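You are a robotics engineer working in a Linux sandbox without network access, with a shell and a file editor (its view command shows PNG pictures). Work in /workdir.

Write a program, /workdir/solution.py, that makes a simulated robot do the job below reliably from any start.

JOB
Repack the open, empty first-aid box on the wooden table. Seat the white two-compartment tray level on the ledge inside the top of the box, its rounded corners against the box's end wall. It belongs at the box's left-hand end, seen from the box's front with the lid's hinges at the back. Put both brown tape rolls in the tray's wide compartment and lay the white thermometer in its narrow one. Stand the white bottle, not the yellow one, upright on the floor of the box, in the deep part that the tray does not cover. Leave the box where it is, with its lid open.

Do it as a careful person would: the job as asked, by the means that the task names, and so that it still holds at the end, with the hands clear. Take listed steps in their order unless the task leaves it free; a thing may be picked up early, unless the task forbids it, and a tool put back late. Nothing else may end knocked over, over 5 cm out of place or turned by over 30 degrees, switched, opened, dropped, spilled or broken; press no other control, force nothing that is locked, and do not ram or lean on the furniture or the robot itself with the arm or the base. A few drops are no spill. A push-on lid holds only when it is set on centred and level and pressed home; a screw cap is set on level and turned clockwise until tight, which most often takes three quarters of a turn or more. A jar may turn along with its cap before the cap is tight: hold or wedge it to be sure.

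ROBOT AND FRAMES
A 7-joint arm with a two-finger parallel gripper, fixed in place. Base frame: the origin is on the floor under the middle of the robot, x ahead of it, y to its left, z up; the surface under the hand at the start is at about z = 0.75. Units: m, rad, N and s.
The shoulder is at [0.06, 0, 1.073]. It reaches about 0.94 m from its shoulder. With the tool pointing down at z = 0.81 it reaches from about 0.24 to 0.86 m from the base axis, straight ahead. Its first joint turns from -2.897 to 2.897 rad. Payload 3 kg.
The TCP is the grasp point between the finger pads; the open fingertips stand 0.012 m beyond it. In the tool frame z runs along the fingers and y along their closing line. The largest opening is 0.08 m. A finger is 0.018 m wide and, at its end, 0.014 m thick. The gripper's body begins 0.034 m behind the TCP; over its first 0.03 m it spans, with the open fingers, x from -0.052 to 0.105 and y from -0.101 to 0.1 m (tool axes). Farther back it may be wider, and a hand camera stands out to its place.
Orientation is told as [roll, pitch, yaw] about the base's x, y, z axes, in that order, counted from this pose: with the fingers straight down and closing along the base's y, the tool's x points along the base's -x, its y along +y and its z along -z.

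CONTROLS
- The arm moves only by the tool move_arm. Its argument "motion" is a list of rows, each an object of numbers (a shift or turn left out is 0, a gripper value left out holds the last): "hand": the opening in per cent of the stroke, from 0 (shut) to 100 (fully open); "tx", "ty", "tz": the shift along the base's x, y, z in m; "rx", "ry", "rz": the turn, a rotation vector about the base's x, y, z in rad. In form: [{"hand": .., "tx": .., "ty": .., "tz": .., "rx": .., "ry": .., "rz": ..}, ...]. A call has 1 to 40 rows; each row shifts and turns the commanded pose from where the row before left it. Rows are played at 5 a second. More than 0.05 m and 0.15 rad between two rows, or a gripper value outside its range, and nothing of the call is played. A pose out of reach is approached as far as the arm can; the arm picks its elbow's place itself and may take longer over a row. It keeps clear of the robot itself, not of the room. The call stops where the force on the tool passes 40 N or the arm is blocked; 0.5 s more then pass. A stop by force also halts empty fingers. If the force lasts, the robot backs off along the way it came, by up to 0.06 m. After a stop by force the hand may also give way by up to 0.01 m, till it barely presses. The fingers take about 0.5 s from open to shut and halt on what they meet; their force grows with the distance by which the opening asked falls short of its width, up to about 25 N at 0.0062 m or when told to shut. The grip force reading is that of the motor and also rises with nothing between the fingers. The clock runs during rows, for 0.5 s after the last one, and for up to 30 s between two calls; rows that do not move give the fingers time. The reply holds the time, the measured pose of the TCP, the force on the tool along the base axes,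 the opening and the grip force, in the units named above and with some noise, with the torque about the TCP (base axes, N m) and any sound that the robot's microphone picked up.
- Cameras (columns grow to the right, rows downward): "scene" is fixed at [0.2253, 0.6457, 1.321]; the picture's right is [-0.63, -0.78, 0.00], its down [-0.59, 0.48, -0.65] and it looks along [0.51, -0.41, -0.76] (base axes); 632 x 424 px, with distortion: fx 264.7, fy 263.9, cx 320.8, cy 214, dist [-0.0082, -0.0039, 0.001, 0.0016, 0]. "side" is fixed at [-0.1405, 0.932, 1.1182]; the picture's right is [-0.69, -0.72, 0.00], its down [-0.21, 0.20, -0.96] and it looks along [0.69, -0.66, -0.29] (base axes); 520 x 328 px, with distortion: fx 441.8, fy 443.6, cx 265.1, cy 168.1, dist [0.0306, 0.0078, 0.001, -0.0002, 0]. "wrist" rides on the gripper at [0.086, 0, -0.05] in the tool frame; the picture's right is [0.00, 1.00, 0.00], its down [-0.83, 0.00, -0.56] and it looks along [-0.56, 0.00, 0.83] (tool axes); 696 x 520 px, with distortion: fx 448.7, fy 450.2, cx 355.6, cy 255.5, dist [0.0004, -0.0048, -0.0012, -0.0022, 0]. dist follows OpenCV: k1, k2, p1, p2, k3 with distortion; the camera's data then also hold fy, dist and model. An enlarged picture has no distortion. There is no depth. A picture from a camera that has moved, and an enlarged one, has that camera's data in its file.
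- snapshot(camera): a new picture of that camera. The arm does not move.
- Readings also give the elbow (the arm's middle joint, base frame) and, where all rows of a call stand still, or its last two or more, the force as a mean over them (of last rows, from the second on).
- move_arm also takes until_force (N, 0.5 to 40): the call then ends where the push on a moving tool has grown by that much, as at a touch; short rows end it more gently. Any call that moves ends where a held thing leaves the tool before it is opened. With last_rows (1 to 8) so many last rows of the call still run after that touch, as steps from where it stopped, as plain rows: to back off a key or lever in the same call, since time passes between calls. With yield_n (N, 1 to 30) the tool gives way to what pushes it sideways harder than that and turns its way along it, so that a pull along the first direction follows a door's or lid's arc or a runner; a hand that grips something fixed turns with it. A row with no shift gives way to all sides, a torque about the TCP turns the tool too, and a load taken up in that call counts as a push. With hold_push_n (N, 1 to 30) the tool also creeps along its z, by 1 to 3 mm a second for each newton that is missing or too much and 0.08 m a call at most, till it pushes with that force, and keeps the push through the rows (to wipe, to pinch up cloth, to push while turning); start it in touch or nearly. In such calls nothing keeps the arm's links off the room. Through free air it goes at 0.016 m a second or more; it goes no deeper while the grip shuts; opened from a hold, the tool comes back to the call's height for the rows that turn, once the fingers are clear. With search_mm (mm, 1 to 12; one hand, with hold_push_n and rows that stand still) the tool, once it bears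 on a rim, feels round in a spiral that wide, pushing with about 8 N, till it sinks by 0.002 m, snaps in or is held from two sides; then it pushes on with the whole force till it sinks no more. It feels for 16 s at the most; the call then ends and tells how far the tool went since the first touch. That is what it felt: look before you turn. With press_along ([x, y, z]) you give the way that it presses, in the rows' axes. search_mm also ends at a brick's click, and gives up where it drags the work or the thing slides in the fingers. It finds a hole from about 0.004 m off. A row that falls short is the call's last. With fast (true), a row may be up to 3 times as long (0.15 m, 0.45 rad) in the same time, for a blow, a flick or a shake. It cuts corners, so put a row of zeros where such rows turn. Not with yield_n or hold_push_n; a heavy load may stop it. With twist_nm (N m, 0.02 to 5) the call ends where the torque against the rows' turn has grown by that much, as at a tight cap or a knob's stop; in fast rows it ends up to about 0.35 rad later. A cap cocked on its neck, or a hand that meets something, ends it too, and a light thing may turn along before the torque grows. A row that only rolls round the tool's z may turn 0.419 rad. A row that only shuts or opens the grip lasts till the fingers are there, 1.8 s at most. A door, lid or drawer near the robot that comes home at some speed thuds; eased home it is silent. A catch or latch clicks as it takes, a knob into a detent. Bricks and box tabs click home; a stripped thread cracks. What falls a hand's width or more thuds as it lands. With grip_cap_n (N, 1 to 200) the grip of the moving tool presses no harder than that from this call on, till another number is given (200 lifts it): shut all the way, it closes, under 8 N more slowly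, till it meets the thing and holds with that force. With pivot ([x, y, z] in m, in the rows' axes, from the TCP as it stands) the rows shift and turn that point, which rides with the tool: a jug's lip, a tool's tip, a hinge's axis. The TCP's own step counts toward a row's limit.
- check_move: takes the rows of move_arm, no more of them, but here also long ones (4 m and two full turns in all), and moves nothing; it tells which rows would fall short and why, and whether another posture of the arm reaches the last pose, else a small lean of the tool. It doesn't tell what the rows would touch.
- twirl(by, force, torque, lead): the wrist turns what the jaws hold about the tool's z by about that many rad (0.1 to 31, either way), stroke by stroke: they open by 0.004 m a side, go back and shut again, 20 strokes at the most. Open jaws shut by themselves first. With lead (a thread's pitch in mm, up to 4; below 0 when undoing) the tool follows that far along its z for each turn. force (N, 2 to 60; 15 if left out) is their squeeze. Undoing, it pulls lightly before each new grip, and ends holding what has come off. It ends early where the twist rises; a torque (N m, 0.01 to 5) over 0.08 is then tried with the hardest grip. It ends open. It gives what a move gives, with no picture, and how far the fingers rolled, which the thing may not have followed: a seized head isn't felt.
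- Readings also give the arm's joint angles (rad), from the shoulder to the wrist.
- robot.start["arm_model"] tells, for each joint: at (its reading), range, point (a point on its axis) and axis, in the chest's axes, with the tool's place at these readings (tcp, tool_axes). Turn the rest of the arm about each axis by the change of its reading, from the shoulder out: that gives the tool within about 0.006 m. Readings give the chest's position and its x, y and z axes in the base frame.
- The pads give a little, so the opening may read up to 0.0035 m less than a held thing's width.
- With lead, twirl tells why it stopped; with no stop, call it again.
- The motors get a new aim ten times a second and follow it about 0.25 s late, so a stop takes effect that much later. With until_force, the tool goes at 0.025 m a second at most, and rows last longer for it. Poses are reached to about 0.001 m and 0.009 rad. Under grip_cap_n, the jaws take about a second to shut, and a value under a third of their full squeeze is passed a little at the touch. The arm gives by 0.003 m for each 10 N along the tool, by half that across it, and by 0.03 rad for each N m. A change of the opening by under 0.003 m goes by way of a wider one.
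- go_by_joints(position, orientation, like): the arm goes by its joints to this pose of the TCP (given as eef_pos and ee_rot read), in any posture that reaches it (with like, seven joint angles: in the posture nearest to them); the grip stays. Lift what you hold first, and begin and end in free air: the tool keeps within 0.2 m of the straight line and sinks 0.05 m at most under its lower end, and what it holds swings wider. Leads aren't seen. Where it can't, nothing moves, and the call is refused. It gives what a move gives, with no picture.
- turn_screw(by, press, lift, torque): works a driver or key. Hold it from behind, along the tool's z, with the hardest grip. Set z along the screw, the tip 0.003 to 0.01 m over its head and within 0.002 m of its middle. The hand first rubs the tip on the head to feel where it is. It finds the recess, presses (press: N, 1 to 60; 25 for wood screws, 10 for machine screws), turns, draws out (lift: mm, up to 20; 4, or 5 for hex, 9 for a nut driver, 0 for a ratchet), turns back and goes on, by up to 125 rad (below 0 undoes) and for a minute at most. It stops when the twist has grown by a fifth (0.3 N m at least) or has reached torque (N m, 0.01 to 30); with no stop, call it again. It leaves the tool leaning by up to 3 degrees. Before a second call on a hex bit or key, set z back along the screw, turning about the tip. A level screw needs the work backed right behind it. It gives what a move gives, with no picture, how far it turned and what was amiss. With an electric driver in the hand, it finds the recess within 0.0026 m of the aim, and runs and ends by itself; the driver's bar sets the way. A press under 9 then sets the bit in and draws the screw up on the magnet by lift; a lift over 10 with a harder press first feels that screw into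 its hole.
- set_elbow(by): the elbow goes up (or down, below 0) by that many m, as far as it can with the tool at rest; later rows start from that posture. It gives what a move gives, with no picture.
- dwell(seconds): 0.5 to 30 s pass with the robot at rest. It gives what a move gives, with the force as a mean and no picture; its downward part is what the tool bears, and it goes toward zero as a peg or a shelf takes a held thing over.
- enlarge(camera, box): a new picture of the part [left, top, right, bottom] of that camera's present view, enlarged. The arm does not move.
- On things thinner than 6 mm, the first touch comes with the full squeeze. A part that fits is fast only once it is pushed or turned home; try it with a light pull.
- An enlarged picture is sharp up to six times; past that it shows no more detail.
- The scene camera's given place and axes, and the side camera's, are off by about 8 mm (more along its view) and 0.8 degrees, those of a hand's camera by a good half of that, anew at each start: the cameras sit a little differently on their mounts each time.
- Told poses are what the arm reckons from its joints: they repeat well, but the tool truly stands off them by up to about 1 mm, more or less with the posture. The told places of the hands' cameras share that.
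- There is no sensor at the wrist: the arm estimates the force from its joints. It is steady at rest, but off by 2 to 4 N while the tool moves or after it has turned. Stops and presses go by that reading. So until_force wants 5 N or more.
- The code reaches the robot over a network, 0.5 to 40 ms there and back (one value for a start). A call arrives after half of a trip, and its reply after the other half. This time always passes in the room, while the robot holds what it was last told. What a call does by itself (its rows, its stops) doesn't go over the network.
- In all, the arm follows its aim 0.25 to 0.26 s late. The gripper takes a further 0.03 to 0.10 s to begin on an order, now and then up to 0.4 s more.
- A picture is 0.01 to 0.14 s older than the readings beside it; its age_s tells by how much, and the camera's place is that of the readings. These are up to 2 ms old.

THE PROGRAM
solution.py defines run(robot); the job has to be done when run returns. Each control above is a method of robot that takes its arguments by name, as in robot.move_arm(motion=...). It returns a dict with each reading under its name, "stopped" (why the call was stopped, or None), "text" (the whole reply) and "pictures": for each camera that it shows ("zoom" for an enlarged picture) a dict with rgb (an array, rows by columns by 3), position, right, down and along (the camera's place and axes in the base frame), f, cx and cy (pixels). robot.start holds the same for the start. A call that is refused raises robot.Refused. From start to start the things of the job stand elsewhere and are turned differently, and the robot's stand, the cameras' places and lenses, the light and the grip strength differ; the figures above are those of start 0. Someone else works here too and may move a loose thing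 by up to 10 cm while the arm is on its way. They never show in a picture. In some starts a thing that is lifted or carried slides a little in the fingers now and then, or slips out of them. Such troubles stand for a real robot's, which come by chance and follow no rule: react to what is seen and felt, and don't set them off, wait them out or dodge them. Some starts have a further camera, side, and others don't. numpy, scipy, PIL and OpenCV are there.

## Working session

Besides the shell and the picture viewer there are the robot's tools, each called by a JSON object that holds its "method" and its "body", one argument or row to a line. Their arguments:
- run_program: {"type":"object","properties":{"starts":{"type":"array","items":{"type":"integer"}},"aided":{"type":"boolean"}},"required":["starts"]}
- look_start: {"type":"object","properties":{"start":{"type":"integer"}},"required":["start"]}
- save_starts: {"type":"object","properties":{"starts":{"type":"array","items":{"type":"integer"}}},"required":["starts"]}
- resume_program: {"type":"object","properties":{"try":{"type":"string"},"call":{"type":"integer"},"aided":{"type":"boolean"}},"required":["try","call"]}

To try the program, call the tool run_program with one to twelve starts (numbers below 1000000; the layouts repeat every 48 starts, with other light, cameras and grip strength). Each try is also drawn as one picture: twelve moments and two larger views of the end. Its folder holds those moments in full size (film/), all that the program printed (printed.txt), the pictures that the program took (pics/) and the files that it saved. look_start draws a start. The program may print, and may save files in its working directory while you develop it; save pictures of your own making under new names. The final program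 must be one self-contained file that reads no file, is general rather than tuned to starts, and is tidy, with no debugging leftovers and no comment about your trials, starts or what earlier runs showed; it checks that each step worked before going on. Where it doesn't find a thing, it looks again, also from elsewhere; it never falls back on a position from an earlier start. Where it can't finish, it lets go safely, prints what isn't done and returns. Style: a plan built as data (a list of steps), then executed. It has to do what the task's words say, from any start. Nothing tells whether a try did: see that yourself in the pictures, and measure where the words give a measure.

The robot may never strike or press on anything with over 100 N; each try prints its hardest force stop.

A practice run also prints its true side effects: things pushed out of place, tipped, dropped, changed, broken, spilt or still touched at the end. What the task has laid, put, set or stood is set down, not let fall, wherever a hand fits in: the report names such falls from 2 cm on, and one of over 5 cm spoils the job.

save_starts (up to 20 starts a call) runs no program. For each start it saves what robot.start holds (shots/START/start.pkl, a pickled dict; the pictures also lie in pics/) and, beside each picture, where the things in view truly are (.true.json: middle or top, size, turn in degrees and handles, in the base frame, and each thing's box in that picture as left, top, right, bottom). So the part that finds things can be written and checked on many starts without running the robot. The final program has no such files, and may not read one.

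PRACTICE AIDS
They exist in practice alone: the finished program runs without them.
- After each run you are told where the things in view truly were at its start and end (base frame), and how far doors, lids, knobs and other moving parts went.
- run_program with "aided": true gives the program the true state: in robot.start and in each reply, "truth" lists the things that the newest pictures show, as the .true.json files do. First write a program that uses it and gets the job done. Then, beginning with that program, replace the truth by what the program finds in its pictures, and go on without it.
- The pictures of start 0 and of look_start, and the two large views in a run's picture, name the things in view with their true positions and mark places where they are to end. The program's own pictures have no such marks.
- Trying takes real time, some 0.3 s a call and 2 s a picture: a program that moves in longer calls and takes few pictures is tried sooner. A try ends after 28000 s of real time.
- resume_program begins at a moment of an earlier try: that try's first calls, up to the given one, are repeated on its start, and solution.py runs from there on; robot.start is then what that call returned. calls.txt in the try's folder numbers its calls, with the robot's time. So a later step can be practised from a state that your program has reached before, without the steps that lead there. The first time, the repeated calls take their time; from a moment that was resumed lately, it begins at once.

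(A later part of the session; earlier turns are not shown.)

View /workdir/view/a.png

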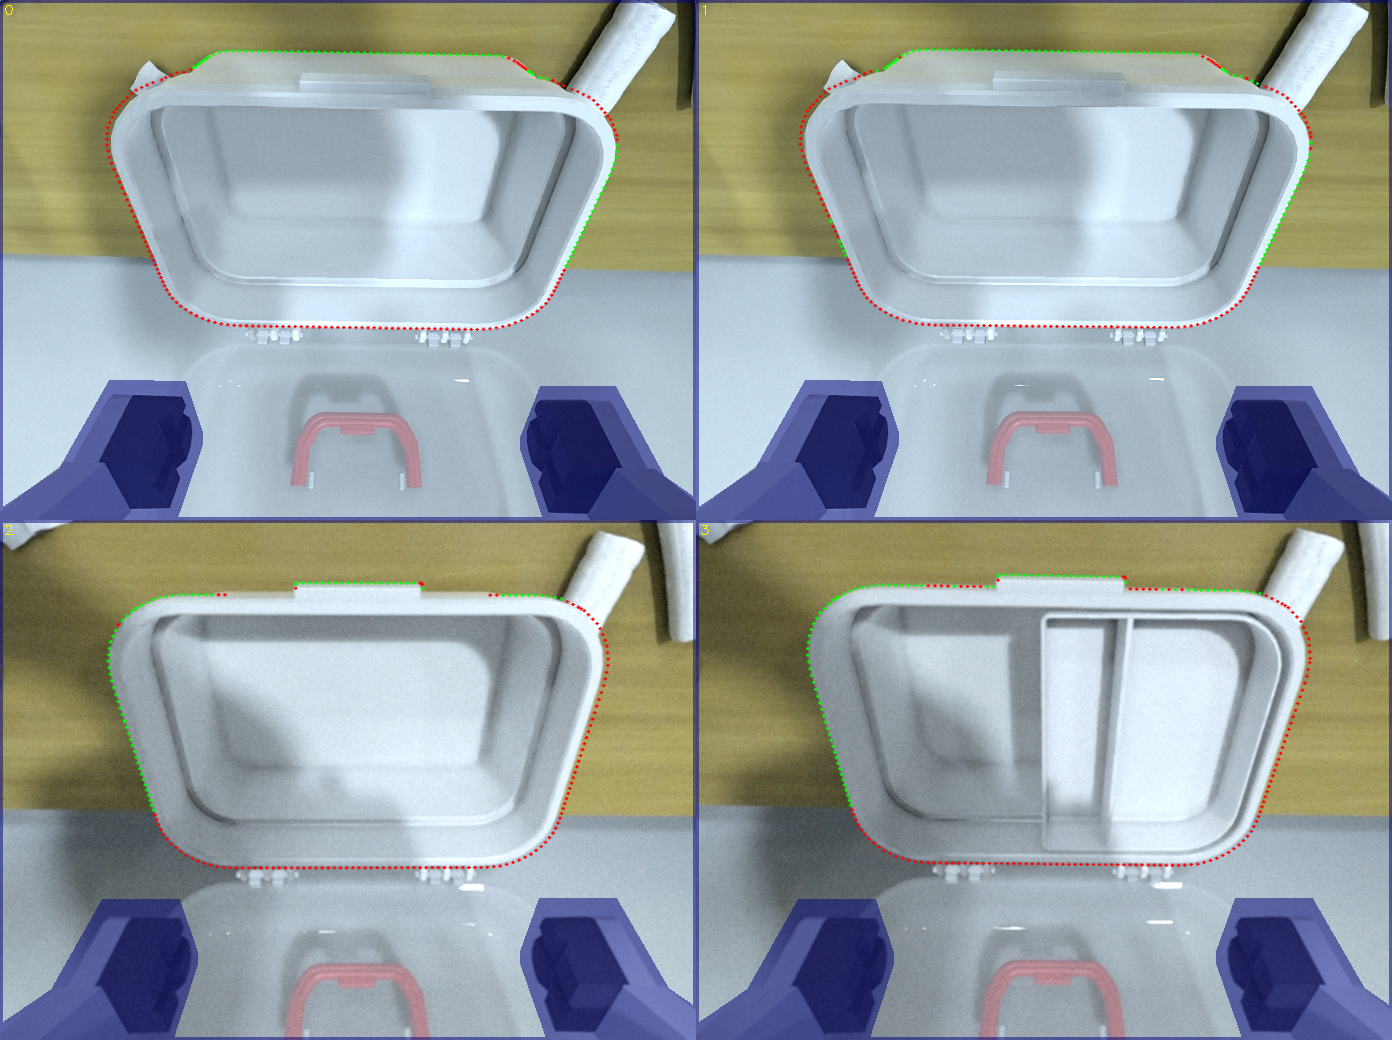

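```bash
cd /workdir && ls && ls src dev && wc -l src/*.py && cat dev/build.sh && cat src/10_shapes.py
```

```text
dev
pics
runs
shots
solution.py
src
start0
view
dev:
__pycache__
aided.py
base.py
build.sh
cal.pkl
cal0.py
captest.py
cols.py
ed.py
he.npy
lib.py
mont.py
rect.py
res.py
shape.py
shape2.py
show.py
slides.py
spy.py
summ.py
t.py
t1.py
t2.py
t3.py
t4.py
t5.py
t6.py
t7.py
t8.py
trace.py
x.npy
x2.npy

src:
10_shapes.py
30_arm.py
40_planner.py
45_vision.py
50_scene.py
60_handling.py
70_plan.py
  213 src/10_shapes.py
  131 src/30_arm.py
  354 src/40_planner.py
  352 src/45_vision.py
  184 src/50_scene.py
  137 src/60_handling.py
  154 src/70_plan.py
 1525 total
#!/bin/bash
# build.sh [extra files]: solution.py from src/*.py
cd /workdir; cat src/[0-9]*.py "$@" > solution.py; python3 -c "import ast;ast.parse(open('solution.py').read())" && wc -l solution.py
"""Repack the first-aid box: seat the tray, fill it, and stand the white bottle beside it.

Things are found with the wrist camera by their colours and outlines, and the camera's seat on
the hand is calibrated on the way. Grips, goals and paths are chosen from candidates by reach and
clearance. Poses are 4 x 4 matrices in the base frame; a thing's frame lies in the middle of its foot.
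"""
from dataclasses import dataclass, field
from functools import partial
from itertools import product
from typing import Callable

import cv2
import numpy as np
from scipy.ndimage import map_coordinates
from scipy.optimize import least_squares
from scipy.spatial.transform import Rotation

rad = np.radians
TABLE_Z = 0.75
TOOL_DOWN = np.diag([-1.0, 1.0, -1.0])


class Setback(Exception):
    """An attempt did not work out; the step may look again and start over."""


# ---------------------------------------------------------------------------------------------
# Poses
# ---------------------------------------------------------------------------------------------

def pose(x=0.0, y=0.0, z=0.0, yaw=0.0, pitch=0.0, roll=0.0):
    result = np.eye(4)
    result[:3, :3] = Rotation.from_euler("xyz", [roll, pitch, yaw]).as_matrix()
    result[:3, 3] = x, y, z
    return result


def hand_pose(point, yaw, lean=0.0):
    """The tool at a point, facing along yaw, its fingertips leaning that way by lean."""
    result = pose(*point, yaw, -lean)
    result[:3, :3] = result[:3, :3] @ TOOL_DOWN
    return result


def twist(vector):
    """A shift and a rotation vector as a pose."""
    result = np.eye(4)
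    result[:3, :3] = Rotation.from_rotvec(vector[3:]).as_matrix()
    result[:3, 3] = vector[:3]
    return result


def inverse(poses):
    return np.linalg.inv(poses)


def carry(poses, points):
    """Points, given in the frame of one pose or of many, in the outer frame."""
    return points @ np.swapaxes(poses[..., :3, :3], -1, -2) + poses[..., None, :3, 3]


def shifted(poses, x=0.0, y=0.0, z=0.0):
    result = poses.copy()
    result[..., :3, 3] += np.stack(np.broadcast_arrays(x, y, z), -1)
    return result


def heading(frame):
    return np.arctan2(frame[1, 0], frame[0, 0])


def tilt(frame):
    return np.arccos(np.clip(frame[2, 2], -1, 1))


def apart(first, second):
    return np.linalg.norm(first[:3, 3] - second[:3, 3])


def turn_between(first, second):
    return Rotation.from_matrix(second[:3, :3] @ first[:3, :3].T).as_rotvec()


def wrapped(angle, middle=0.0):
    return (angle - middle + np.pi) % (2 * np.pi) - np.pi + middle


def ramp(values, low, high):
    return np.clip((values - low) / (high - low), 0, 1)


def unit(vectors):
    return vectors / np.maximum(np.linalg.norm(vectors, axis=-1, keepdims=True), 1e-12)


# ---------------------------------------------------------------------------------------------
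# Shapes, each a list of convex point sets
# ---------------------------------------------------------------------------------------------

def rounded(half_x, half_y, z, radius, right_radius=None):
    """A level rectangle with rounded corners; those at +x may have a radius of their own."""
    right = radius if right_radius is None else right_radius
    corners = []
    for k, (sx, sy, r) in enumerate([(1, 1, right), (-1, 1, radius), (-1, -1, radius), (1, -1, right)]):
        angle = rad(90 * k + np.linspace(0, 90, 7))
        corners.append(np.c_[sx * (half_x - r) + r * np.cos(angle),
                             sy * (half_y - r) + r * np.sin(angle), np.full(7, z)])
    return np.vstack(corners)


def lathe(*profile):
    """Circles about z, from pairs of radius and height."""
    angle = np.linspace(0, 2 * np.pi, 24, endpoint=False)
    return np.vstack([np.c_[r * np.cos(angle), r * np.sin(angle), np.full(24, z)] for r, z in profile])


def block(xs, ys, zs):
    return np.array(list(product(xs, ys, zs)), float)


# The box's x runs to its right and its y to its hinges. The tray's x runs from its rounded end to
# its straight one, so a seated tray has the box's axes. The thermometer's x runs to its tip.
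BOX_RIM, BOX_LEDGE, BOX_FLOOR = 0.100, 0.064, 0.003
BOX_OUTER, BOX_OPENING, BOX_WELL = (0.128, 0.088, 0.040), (0.121, 0.081, 0.034), (0.109, 0.067, 0.025)
HINGE_Y, LID_SLOPE = 0.094, rad(17.0)
TRAY_HALF, TRAY_RIM, TRAY_FLOOR, TRAY_WALL = (0.063, 0.078), 0.033, 0.003, 0.002
TRAY_CORNERS, DIVIDER_X, SEAT_X = (0.032, 0.004), 0.019, -0.0535
WIDE_X, NARROW_X = -0.0215, 0.0405
ROLL_RADIUS, CORE_RADIUS, ROLL_HEIGHT = 0.0175, 0.0127, 0.025
THERMOMETER_HALF, THERMOMETER_HEIGHT = 0.0098, 0.011
BOTTLE_RADIUS, BOTTLE_HEIGHT, CAP_RADIUS = 0.021, 0.116, 0.013

SHAPES = {
    "box": [np.vstack([rounded(0.128, 0.088, z, 0.041) for z in (0.092, BOX_RIM)]),
            np.vstack([rounded(0.1203, 0.0805, BOX_LEDGE, 0.031), rounded(0.1225, 0.0825, 0.092, 0.033)]),
            np.vstack([rounded(0.1135, 0.0675, 0.0, 0.029), rounded(0.1145, 0.0765, BOX_LEDGE, 0.025)]),
            block((-0.030, 0.030), (-0.093, -0.086), (0.090, 0.095))],
    "tray": [np.vstack([rounded(0.0622, 0.0772, 0.0, 0.0312, 0.003),
                        rounded(*TRAY_HALF, TRAY_RIM, *TRAY_CORNERS)])],
    "roll": [lathe((ROLL_RADIUS, 0.0), (ROLL_RADIUS, ROLL_HEIGHT - 0.001), (0.016, ROLL_HEIGHT))],
    "thermometer": [np.vstack([block((-0.062, 0.002), (-0.0098, 0.0098), (0.0015, 0.0095)),
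                               block((-0.064, 0.002), (-0.008, 0.008), (0.0, THERMOMETER_HEIGHT)),
                               block((0.026,), (-0.0042, 0.0042), (0.002, 0.009))]),
                    np.vstack([block((0.026,), (-0.003, 0.003), (0.0025, 0.0085)),
                               block((0.052,), (-0.002, 0.002), (0.0035, 0.0075)),
                               block((0.064,), (-0.0014, 0.0014), (0.004, 0.007))])],
    "bottle": [lathe((0.019, 0.0), (BOTTLE_RADIUS, 0.003), (BOTTLE_RADIUS, 0.068), (0.019, 0.079),
                     (0.0155, 0.088), (0.011, 0.097)),
               lathe((CAP_RADIUS, 0.098), (CAP_RADIUS, BOTTLE_HEIGHT))],
    "yellow bottle": [lathe((0.021, 0.0), (0.021, 0.075), (0.015, 0.1))],
}


# The ways in which a thing can come to rest on a level surface.
RESTS = {
    "box": [pose()], "tray": [pose()], "thermometer": [pose()],
    "roll": [pose(), pose(-ROLL_HEIGHT / 2, 0, ROLL_RADIUS, pitch=rad(90))],
    "bottle": [pose(), pose(-BOTTLE_HEIGHT / 2, 0, BOTTLE_RADIUS, pitch=rad(90))],
}
ROUND = ("roll", "bottle")


@dataclass(eq=False)
class Thing:
    """A thing, with the views that have shown it in its pose; without any, the pose is only a guess."""
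    kind: str
    pose: np.ndarray
    views: list = field(default_factory=list)

    @property
    def upright(self):
        return tilt(self.pose) < rad(20)

    @property
    def parts(self):
        return [carry(self.pose, part) for part in SHAPES[self.kind]]

    @property
    def points(self):
        return np.vstack(self.parts)

    @property
    def middle(self):
        local = np.vstack(SHAPES[self.kind])
        return carry(self.pose, (local.min(0) + local.max(0))[None] / 2)[0]


def hand_points(opening):
    """Points on the hand's lower side in the tool frame, and the room that each of them needs."""
    across = np.linspace(-0.009, 0.009, 5)
    outer = [(0.0, 0.012), (0.0035, 0.012), (0.007, 0.012), (0.0105, 0.012), (0.014, 0.012), (0.0, 0.002),
             (0.014, 0.002), (0.0, -0.008), (0.0145, -0.008), (0.018, -0.012), (0.0215, -0.016),
             (0.026, -0.022), (0.026, -0.030)]
    fingers = [(x, side * (opening / 2 + y), z) for x in across for side in (-1, 1) for y, z in outer]
    wings = np.linspace(-0.101, 0.101, 21)
    body = np.vstack([
        block((-0.019, 0.0, 0.019), wings, (-0.034,)),
        block((-0.024, 0.024), wings[::2], (-0.07, -0.11)),
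        block((-0.052, -0.04), (-0.016, 0.0, 0.016), (-0.040, -0.075)),
        [(x, y, z) for x, z in ((0.075, -0.064), (0.086, -0.054), (0.097, -0.046), (0.111, -0.066))
         for y in (-0.015, 0.0, 0.015)],
        [(0.04, 0.0, -0.084), (0.06, 0.0, -0.075)],
        lathe((0.046, -0.105), (0.055, -0.17), (0.06, -0.24))[::2]])
    return np.vstack([fingers, body]), np.r_[np.full(len(fingers), 0.002), np.full(len(body), 0.006)]


def finger_parts(opening):
    """Both fingers in the tool frame."""
    pieces = (((0.0, 0.014), (-0.008, 0.012)), ((0.002, 0.026), (-0.034, -0.022)))
    tip, root = (block((-0.0095, 0.0095), opening / 2 + np.array(ys), zs) for ys, zs in pieces)
    return [part * [1, side, 1] for part in (tip, np.vstack([tip[tip[:, 2] < 0], root])) for side in (-1, 1)]
```

```bash
cd /workdir && cat src/30_arm.py src/40_planner.py
```

```text
# ---------------------------------------------------------------------------------------------
# The arm
# ---------------------------------------------------------------------------------------------

STROKE = 0.08
ROW_SHIFT, ROW_TURN, ROWS_PER_CALL = 0.04, 0.13, 40
STRAIGHT_ELBOW, FOREARM_KINK = 0.467, 0.212
TOUCH_N = 7.0


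class Arm:
    """Moves the tool by poses, and knows which poses are in easy reach with the elbow up."""

    def __init__(self, robot):
        self.robot = robot
        self.reading = robot.start
        model = robot.start["arm_model"]
        joints = np.array(model["point"])
        tool_z = np.array(model["tool_axes"])[2]
        self.shoulder = joints[1] + robot.start["chest position"]
        self.upper = np.linalg.norm(joints[3] - joints[1])
        self.fore = np.linalg.norm(joints[4] - joints[3])
        self.tool_length = (model["tcp"] - joints[4]) @ tool_z
        self.tool_offset = np.linalg.norm(np.cross(model["tcp"] - joints[4], tool_z))
        self.roll_range = model["range"][6]
        self.aim = self.pose
        self.opening = STROKE

    @property
    def pose(self):
        result = pose(*self.reading["eef_pos"], *self.reading["ee_rot"][::-1])
        result[:3, :3] = result[:3, :3] @ TOOL_DOWN
        return result

    @property
    def width(self):
        return self.reading["grip_width"]

    def bearing(self, point):
        return np.arctan2(point[..., 1] - self.shoulder[1], point[..., 0] - self.shoulder[0])

    def radius(self, point):
        return np.linalg.norm(point[..., :2] - self.shoulder[:2], axis=-1)

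    def point_at(self, bearing, radius, z):
        return np.r_[self.shoulder[:2] + radius * np.array([np.cos(bearing), np.sin(bearing)]), z]

    def slack(self, poses):
        """How far, in rad, the joints stay from an awkward posture; negative is out of reach."""
        along = poses[..., :3, 2]
        flange = poses[..., :3, 3] - self.tool_length * along - self.shoulder
        forearm = unit(flange * [1, 1, 0])
        for _ in range(8):
            offset = unit(forearm - along * np.sum(forearm * along, -1, keepdims=True))
            wrist = flange - self.tool_offset * offset
            span, out = np.linalg.norm(wrist, axis=-1), np.linalg.norm(wrist[..., :2], axis=-1)
            cosine = (span ** 2 - self.upper ** 2 - self.fore ** 2) / (2 * self.upper * self.fore)
            bend = np.arccos(np.clip(cosine, -1, 1))
            pitch = (np.arctan2(wrist[..., 2], out) - FOREARM_KINK
                     - np.arctan2(self.upper * np.sin(bend), self.fore + self.upper * np.cos(bend)))
            forearm = unit(wrist * [1, 1, 0]) * np.cos(pitch)[..., None] + np.sin(pitch)[..., None] * [0, 0, 1]
        elbow = STRAIGHT_ELBOW + bend - 10 * np.maximum(cosine - 1, 0)
        wrist_bend = np.arccos(np.clip(np.sum(forearm * along, -1), -1, 1))
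        outward = np.sum(unit(np.cross(offset, along)) * unit(np.cross([0, 0, 1], wrist)), -1)
        roll = wrapped(np.arctan2(np.sum(offset * poses[..., :3, 1], -1), -np.sum(offset * poses[..., :3, 0], -1)),
                       np.mean(self.roll_range))
        return np.min([elbow - 0.72, 2.97 - elbow, wrist_bend - 0.25, outward - 0.2, 5 * (out - 0.14),
                       roll - self.roll_range[0] - 0.15, self.roll_range[1] - 0.15 - roll], axis=0)

    def play(self, rows, **options):
        """Play rows; True if all of them were played in full."""
        for first in range(0, len(rows), ROWS_PER_CALL):
            self.reading = self.robot.move_arm(motion=rows[first:first + ROWS_PER_CALL], **options)
            if self.reading["stopped"] or "out of reach" in self.reading["text"]:
                self.aim = self.pose
                return False
        return True

    def follow(self, path, row_shift=ROW_SHIFT, opening=None, **options):
        """Go through the poses of a path; True if the tool got to its end."""
        rows = []
        for target in path:
            step = np.r_[target[:3, 3] - self.aim[:3, 3], turn_between(self.aim, target)]
            count = int(np.ceil(max(np.linalg.norm(step[:3]) / row_shift, np.linalg.norm(step[3:]) / ROW_TURN, 1e-6)))
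            rows += [dict(zip(("tx", "ty", "tz", "rx", "ry", "rz"), (step / count).tolist())) for _ in range(count)]
            self.aim = target
        if opening is not None:
            self.opening = opening
            rows[0]["hand"] = 100 * opening / STROKE
        return self.play(rows, **options) and apart(self.pose, path[-1]) < 0.008

    def go(self, *path, **options):
        if not self.follow(path, **options):
            raise Setback(f"the arm was held up ({self.reading['stopped'] or 'out of reach'})")

    def settle(self, target, tolerance=0.0007):
        """Go to a pose, and take out what the arm falls short by."""
        self.go(target, row_shift=0.02)
        for _ in range(3):
            if apart(self.pose, target) < tolerance and np.linalg.norm(turn_between(self.pose, target)) < 0.005:
                break
            self.aim = self.pose
            self.go(target)

    def feel_down(self, target, force=TOUCH_N):
        """Go gently down to a pose; returns how far above it the tool met something, twice if early."""
        left = np.inf
        for _ in range(3):
            self.follow([target], row_shift=0.005, until_force=force)
            before, left = left, self.pose[2, 3] - target[2, 3]
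            if left < 0.005 or before - left < 0.0015:
                break
            self.follow([shifted(self.pose, z=0.003)])
        return left

    def grip(self, opening, rows=1):
        self.opening = opening
        self.play([{"hand": 100 * opening / STROKE}] * rows)

    def rest(self, seconds=0.5):
        self.reading = self.robot.dwell(seconds=seconds)

    def raise_elbow(self):
        """Bring the elbow back over the line from shoulder to wrist where it has drifted aside."""
        elbow = np.array(self.reading["elbow"]) - self.shoulder
        wrist = self.pose[:3, 3] - self.tool_length * self.pose[:3, 2] - self.shoulder
        if abs(elbow @ unit(np.cross([0, 0, 1], wrist))) > 0.07:
            self.reading = self.robot.set_elbow(by=0.3)
            self.aim = self.pose


# ---------------------------------------------------------------------------------------------
# Room: what is in the hand's way, as distances to things that reach down to the table
# ---------------------------------------------------------------------------------------------

CLUTTER_HEIGHT, MAP_HALF, MAP_CELL = 0.03, 1.1, 0.004
NORMALS = np.array([(np.cos(a) * np.cos(e), np.sin(a) * np.cos(e), np.sin(e))
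                    for e, count in ((0, 24), (rad(25), 12), (rad(90), 1))
                    for a in np.linspace(0, 2 * np.pi, count, endpoint=False)], np.float32)


def outside_rounded(points, half_x, half_y, radius):
    """Signed level distance to a rounded rectangle."""
    dx, dy = abs(points[:, 0]) - half_x + radius, abs(points[:, 1]) - half_y + radius
    return np.hypot(np.maximum(dx, 0), np.maximum(dy, 0)) + np.minimum(np.maximum(dx, dy), 0) - radius


def box_distance(points):
    z = points[:, 2]
    lug = outside_rounded(points - [0, -0.088, 0], 0.031, 0.006, 0.001)
    outer = np.minimum(outside_rounded(points, *BOX_OUTER), lug)
    wall = np.max([outer, -outside_rounded(points, *BOX_OPENING), z - BOX_RIM], 0)
    ledge = np.max([outer, -outside_rounded(points, *BOX_WELL), z - BOX_LEDGE], 0)
    lid = (HINGE_Y - points[:, 1]) * np.cos(LID_SLOPE) + np.clip(z - BOX_RIM, 0, 0.17) * np.sin(LID_SLOPE)
    return np.min([wall, ledge, np.maximum(outer, z - BOX_FLOOR), lid], 0)


def tray_distance(points):
    outer = outside_rounded(points, *TRAY_HALF, np.where(points[:, 0] < 0, *TRAY_CORNERS))
    wall = np.minimum(-outer - TRAY_WALL, abs(points[:, 0] - DIVIDER_X) - TRAY_WALL / 2)
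    return np.maximum(outer, np.minimum(np.maximum(wall, points[:, 2] - TRAY_RIM), points[:, 2] - TRAY_FLOOR))


def thing_distance(thing, points):
    if thing.kind == "box":
        return box_distance(carry(inverse(thing.pose), points))
    if thing.kind == "tray" and tilt(thing.pose) < rad(30):
        return tray_distance(carry(inverse(thing.pose), points))
    result = np.full(len(points), 0.1)
    near = np.linalg.norm(points[:, :2] - thing.middle[:2], axis=1) < 0.17
    heights = points[near].astype(np.float32) @ NORMALS.T
    for part in thing.parts:
        result[near] = np.minimum(result[near], (heights - (part @ NORMALS.T).max(0)).max(1))
    return result


class Room:
    def __init__(self, things, table=None):
        self.things, self.table = things, table

    def distance(self, points):
        result = np.full(len(points), 0.1)
        for thing in self.things:
            result = np.minimum(result, thing_distance(thing, points))
        return result

    def spare(self, poses, points, needs=0.0):
        """The least room to spare of the points, in each of the poses."""
        result = [(self.distance(carry(chunk, points).reshape(-1, 3)).reshape(len(chunk), -1) - needs).min(1)
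                  for chunk in np.array_split(poses, len(poses) // 100 + 1) if len(chunk)]
        return np.concatenate(result) if result else np.zeros(0)

    def crowding(self, poses, points):
        """How near, from 0 to 1, the points come to the clutter on the table, in each of the poses."""
        points = carry(poses, points)
        spare = np.maximum(self.table.to_clutter(points), points[..., 2] - TABLE_Z - CLUTTER_HEIGHT)
        return ramp(spare.min(1), 0.012, 0.0)


class Table:
    """A map of where the table top has shown bare, and where only something unknown has shown."""

    def __init__(self):
        ticks = np.arange(-MAP_HALF, MAP_HALF, MAP_CELL)
        self.cells = block(ticks, ticks, (TABLE_Z,)).reshape(len(ticks), len(ticks), 3)
        self.seen, self.bare = (np.zeros(self.cells.shape[:2], bool) for _ in range(2))

    def add(self, view, things):
        pixels = view.project(self.cells)
        wood = view.at(view.free & (view.colours["wood"] > 0.5), pixels)
        hidden = view.covered([part for thing in things for part in thing.parts], 5)
        self.seen |= view.at(view.free & ~hidden, pixels)
        self.bare |= wood

    def _distance(self, clear, points):
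        cells = np.clip((points[..., :2] + MAP_HALF) / MAP_CELL + 0.5, 0, len(clear) - 1).astype(int)
        return MAP_CELL * cv2.distanceTransform(clear.astype(np.uint8), cv2.DIST_L2, 5)[cells[..., 0], cells[..., 1]]

    def to_clutter(self, points):
        return self._distance(self.bare | ~self.seen, points)

    def bare_round(self, points):
        return self._distance(self.bare, points)


# ---------------------------------------------------------------------------------------------
# Paths
# ---------------------------------------------------------------------------------------------

TURNING_RADIUS = 0.6


def swing(arm, start, end):
    """Poses from start to end that go round the shoulder and roll the wrist the way it can go."""
    def polar(frame):
        point = frame[:3, 3]
        lean = Rotation.align_vectors([frame[:3, 2]], [[0, 0, -1]])[0]
        yaw = heading(lean.inv().as_matrix() @ frame[:3, :3] @ TOOL_DOWN)
        own_lean = Rotation.from_euler("z", -yaw).apply(lean.as_rotvec())
        return np.r_[arm.bearing(point), arm.radius(point), point[2],
                     wrapped(yaw - arm.bearing(point), -np.mean(arm.roll_range)), own_lean]

    def framed(state):
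        result = pose(*arm.point_at(*state[:3]), state[0] + state[3]) @ twist(np.r_[0, 0, 0, state[4:]])
        result[:3, :3] = result[:3, :3] @ TOOL_DOWN
        return result

    first, last = polar(start), polar(end)
    last[0] = wrapped(last[0], first[0])
    states = [first, last]
    if abs(last[0] - first[0]) > 0.2 or abs(last[3] - first[3]) > 0.5:
        states[1:1] = [np.r_[s[0], min(s[1], TURNING_RADIUS), s[2:]] for s in (first, last)]
    path = []
    for a, b in zip(states, states[1:]):
        d = b - a
        length = np.linalg.norm([d[0] * max(a[1], b[1]), d[1], d[2]])
        count = int(np.ceil(max(length / 0.035, np.hypot(d[0] + d[3], np.linalg.norm(d[4:])) / 0.12)))
        path += [a + d * k / count for k in range(count)]
    return np.array([start] + [framed(state) for state in path[1:]] + [end])


def lifted(room, path, body, margin):
    """The path, raised where the points of body would not pass over everything."""
    lift = np.zeros(len(path))
    tight = np.ones(len(path), bool)
    while tight.any():
        tight[tight] = room.spare(shifted(path[tight], z=lift[tight]), body) < margin
        tight &= path[:, 2, 3] + lift < TABLE_Z + 0.3
        lift[tight] += 0.01
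    along = np.r_[0, np.cumsum(np.linalg.norm(np.diff(path[:, :2, 3], axis=0), axis=1))]
    needed = np.where(lift > 0, path[:, 2, 3] + lift, 0)
    ramps = np.max(needed - 0.7 * np.maximum(abs(along - along[:, None]) - 0.04, 0), 1)
    return shifted(path, z=np.maximum(ramps - path[:, 2, 3], 0))


def eased(arm, path):
    """The path, with the poses that are awkward to reach moved toward the shoulder or away from it."""
    offsets = np.array(sorted(np.arange(-0.25, 0.2501, 0.01), key=abs))
    path = path.copy()
    for k in range(1, len(path) - 1):
        bearing, radius = arm.bearing(path[k, :3, 3]), arm.radius(path[k, :3, 3])
        usable = offsets[radius + offsets <= max(radius, TURNING_RADIUS + 0.05) + 1e-6]
        options = shifted(np.repeat(path[k:k + 1], len(usable), 0), usable * np.cos(bearing), usable * np.sin(bearing))
        path[k] = options[np.argmax(np.minimum(arm.slack(options), -0.03))]
    return path


def route(arm, room, end, body, margin=0.02):
    """A path to a pose that is in reach all the way and keeps the points of body clear."""
    path = lifted(room, swing(arm, arm.aim, end), body, margin)
    path = lifted(room, eased(arm, path), body, margin)
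    if room.spare(path[1:-1], body).min(initial=1) < 0:
        raise Setback("no clear way")
    rises, sinks = apart(path[0], arm.aim) > 0.001, apart(path[-1], end) > 0.001
    return [path[0]] * 2 * int(rises) + list(path[1:]) + [path[-1], end] * int(sinks)


# ---------------------------------------------------------------------------------------------
# Grips
# ---------------------------------------------------------------------------------------------

@dataclass
class Choices:
    poses: np.ndarray
    costs: np.ndarray


@dataclass
class Grips(Choices):
    """Poses of the tool in a thing's frame, with the thing's width there and the openings to use."""
    width: float
    opening: float
    release: float


def unzipped(options):
    return np.array([o[0] for o in options]).reshape(-1, 4, 4), np.array([o[1] for o in options], float)


def spins(frame, cost=0.0):
    """The poses of a round thing that look the same."""
    return [(frame @ pose(yaw=rad(yaw)), cost) for yaw in range(0, 360, 15)]


def tip_depth(lean):
    """How far below the TCP the fingertips reach when they lean by so many degrees."""
    return 0.012 * np.cos(rad(lean)) + 0.009 * np.sin(rad(abs(lean)))


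def tray_grips(any_wall):
    """On the divider or the straight wall; the other walls do only where the tray stays outside the box."""
    walls = [(DIVIDER_X, 0.0, 90, 0.0), (TRAY_HALF[0] - 0.001, 0.0, 90, 1.0)]
    if any_wall:
        walls += [(0.001 - TRAY_HALF[0], 0.0, 90, 1.0)] + [(-0.008, s * (TRAY_HALF[1] - 0.001), 0, 1.5) for s in (-1, 1)]
    options = []
    for (x, y, yaw, cost), offset, flip, lean in product(
            walls, np.arange(-0.05, 0.051, 0.01), (0, 180), (-16, -8, 0, 8, 16)):
        if abs(offset) <= (0.051 if x > 0 else 0.031 if yaw else 0.011):
            point = (x, offset, 0.024) if yaw else (x + offset, y, 0.024)
            options.append((hand_pose(point, rad(yaw + flip), rad(lean)), cost + 20 * abs(offset) + abs(lean) / 16))
    return Grips(*unzipped(options), TRAY_WALL, 0.022, 0.010)


def roll_grips(upright):
    """Across the roll, whether it stands or lies on its side."""
    height, level = (0.023, 0) if upright else (ROLL_HEIGHT / 2, 90)
    options = [(hand_pose((0, 0, height), 0, rad(side * level + lean)), abs(lean) / 16)
               for side, lean in product((1,) if upright else (1, -1), range(-24, 25, 8))]
    return Grips(*unzipped(options), 2 * ROLL_RADIUS, 0.054, 0.040)


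def bottle_grips(upright):
    """On the cap, with the fingertips just clear of the shoulder; a fallen bottle takes a slanting grip."""
    leans = range(-30, 31, 6) if upright else [side * lean for side in (-1, 1) for lean in range(36, 91, 6)]
    options = [(hand_pose((0, 0, 0.093 + tip_depth(lean)), 0, rad(lean)), abs(lean) / 16) for lean in leans]
    return Grips(*unzipped(options), 2 * CAP_RADIUS, 0.05, 0.046)


def thermometer_grips():
    options = []
    for x, flip, lean in product((-0.052, -0.04, -0.025, -0.01), (0, 180), (-24, -15, -8, 0, 8, 15, 24)):
        grip = hand_pose((x, 0, 0.0012 + tip_depth(lean)), rad(flip), rad(lean))
        options.append((grip, 60 * (x + 0.052) + abs(lean) / 10))
    return Grips(*unzipped(options), 2 * THERMOMETER_HALF, 0.036, 0.027)


def grips_on(thing, parking=False):
    if thing.kind == "tray":
        return tray_grips(any_wall=parking)
    if thing.kind == "thermometer":
        return thermometer_grips()
    return {"roll": roll_grips, "bottle": bottle_grips}[thing.kind](thing.upright)


# ---------------------------------------------------------------------------------------------
# Goals
# ---------------------------------------------------------------------------------------------

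def resting(thing):
    """How a thing is set down: as it lies now if it is a roll, else the right way up."""
    return RESTS[thing.kind][thing.kind == "roll" and not thing.upright]


def seat_goals(things, _):
    return Choices(*unzipped([(things["box"].pose @ pose(SEAT_X, 0, BOX_LEDGE), 0.0)]))


def roll_goals(things, roll):
    """Places along the middle of the wide compartment; the first roll leaves room in front for the second."""
    tray = things["tray"]
    others = [thing for thing in things.values() if thing.kind == "roll" and thing is not roll and thing.views
              and np.linalg.norm(thing.middle[:2] - tray.middle[:2]) < 0.09]
    options = []
    for y in np.arange(-0.048, 0.0481, 0.006):
        goal = tray.pose @ pose(WIDE_X, y, TRAY_FLOOR)
        gap = min((np.linalg.norm(goal[:2, 3] - other.middle[:2]) for other in others), default=1) - 2 * ROLL_RADIUS
        if gap > 0.002 + 0.004 * sum(not thing.upright for thing in others + [roll]):
            options += spins(goal, 2 * np.exp(-gap / 0.005) + 10 * abs(y) if others else 120 * abs(y - 0.018))
    poses, costs = unzipped(options)
    return Choices(poses @ resting(roll), costs)


def thermometer_goals(things, _):
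    """The fingers do not fit into the narrow compartment, so the tip is put down and the held end stays above."""
    options = []
    for yaw, slope, gap in product((-90, 90), (0, 8, 12, 15, 18, 21), (0.0, 0.003, 0.007, 0.012, 0.02, 0.03)):
        goal = pose(NARROW_X, 0, 0, rad(yaw), rad(slope))
        rise = TRAY_FLOOR + gap - carry(goal, np.vstack(SHAPES["thermometer"]))[:, 2].min()
        options.append((things["tray"].pose @ shifted(goal, z=rise), 200 * rise + 100 * gap))
    return Choices(*unzipped(options))


def bottle_goals(things, _):
    options = []
    for x, y in product((0.046, 0.058, 0.068), (-0.028, -0.014, 0.0)):
        options += spins(things["box"].pose @ pose(x, y, BOX_FLOOR), 30 * np.hypot(x - 0.058, y))
    return Choices(*unzipped(options))


def parking_goals(arm, room, thing):
    """Bare places on the table, near the thing and away from all others."""
    radius = np.linalg.norm(np.vstack(SHAPES[thing.kind])[:, :2], axis=1).max()
    spots = room.table.cells[::6, ::6].reshape(-1, 3)
    spots = spots[(abs(arm.radius(spots) - 0.52) < 0.18) & (room.table.bare_round(spots) > radius + 0.01)]
    others = np.vstack([other.points[::3, :2] for other in room.things])
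    gaps = np.linalg.norm(spots[:, None, :2] - others, axis=2).min(1) - radius
    costs = 8 * np.linalg.norm(spots[:, :2] - thing.middle[:2], axis=1) + 60 * np.maximum(0.11 - gaps, 0)
    options = []
    for k in np.argsort(costs)[:24:4]:
        options += spins(pose(*spots[k]), costs[k])[::2] if gaps[k] > 0.02 else []
    poses, costs = unzipped(options)
    return Choices(poses @ resting(thing), costs)


# ---------------------------------------------------------------------------------------------
# Choosing
# ---------------------------------------------------------------------------------------------

# How high above the grip the hand comes in at a thing's start, and at its goal.
RISES = {"tray": (0.13, 0.07), "roll": (0.1, 0.07), "thermometer": (0.1, 0.07), "bottle": (0.08, 0.125)}


@dataclass
class Move:
    """A thing's poses before and after, and the grip that takes it from one to the other."""
    start: np.ndarray
    goal: np.ndarray
    grip: np.ndarray
    grips: Grips


def pose_costs(arm, room, poses, opening, rise):
    """What speaks against coming down to each pose of the tool; infinite without reach or room."""
    points, needs = hand_points(opening)
    slack = np.minimum(arm.slack(poses), arm.slack(shifted(poses, z=rise)))
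    lowest = (poses[:, 2, :3] @ points.T + poses[:, 2, 3:] - needs).min(1) + 0.001
    spare = np.where((slack > 0) & (lowest > TABLE_Z), 0.1, -1.0)
    for height in np.linspace(0, rise, 4):
        usable = spare > 0
        spare[usable] = np.minimum(spare[usable], room.spare(shifted(poses[usable], z=height), points, needs))
    costs = np.where(spare > 0, 2 * np.exp(-abs(slack) / 0.15) + 3 * np.exp(-abs(spare) / 0.004), np.inf)
    costs[spare > 0] += 6 * room.crowding(poses[spare > 0], points)
    return costs


def best_ends(arm, room, ends, grips, opening, rise, turn_cost=0.0):
    """For each grip, the best of a thing's poses at one end of its way, and what that costs."""
    poses = (ends.poses[None] @ grips[:, None]).reshape(-1, 4, 4)
    turns = np.linalg.norm(poses[:, :3, :3] - arm.aim[:3, :3], axis=(1, 2))
    costs = (pose_costs(arm, room, poses, opening, rise) + turn_cost * turns).reshape(len(grips), -1) + ends.costs
    return ends.poses[costs.argmin(1)], costs.min(1)


def best_move(arm, room, thing, grips, goals, turn_cost=0.2):
    """The easiest way to take a thing to one of its goals with one grip, or None."""
    rise, rise_at_goal = RISES[thing.kind]
    same = spins(thing.pose)[::1 if thing.upright else 12] if thing.kind in ROUND else [(thing.pose, 0.0)]
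    starts, costs = best_ends(arm, room, Choices(*unzipped(same)), grips.poses, grips.opening, rise, turn_cost)
    usable = np.flatnonzero(np.isfinite(costs))
    if not len(usable) or not len(goals.poses):
        return None
    ends, more = best_ends(arm, room, goals, grips.poses[usable], grips.release, rise_at_goal)
    costs = (costs + grips.costs)[usable] + more
    best = costs.argmin()
    return Move(starts[usable[best]], ends[best], grips.poses[usable[best]], grips) if np.isfinite(costs[best]) else None
```

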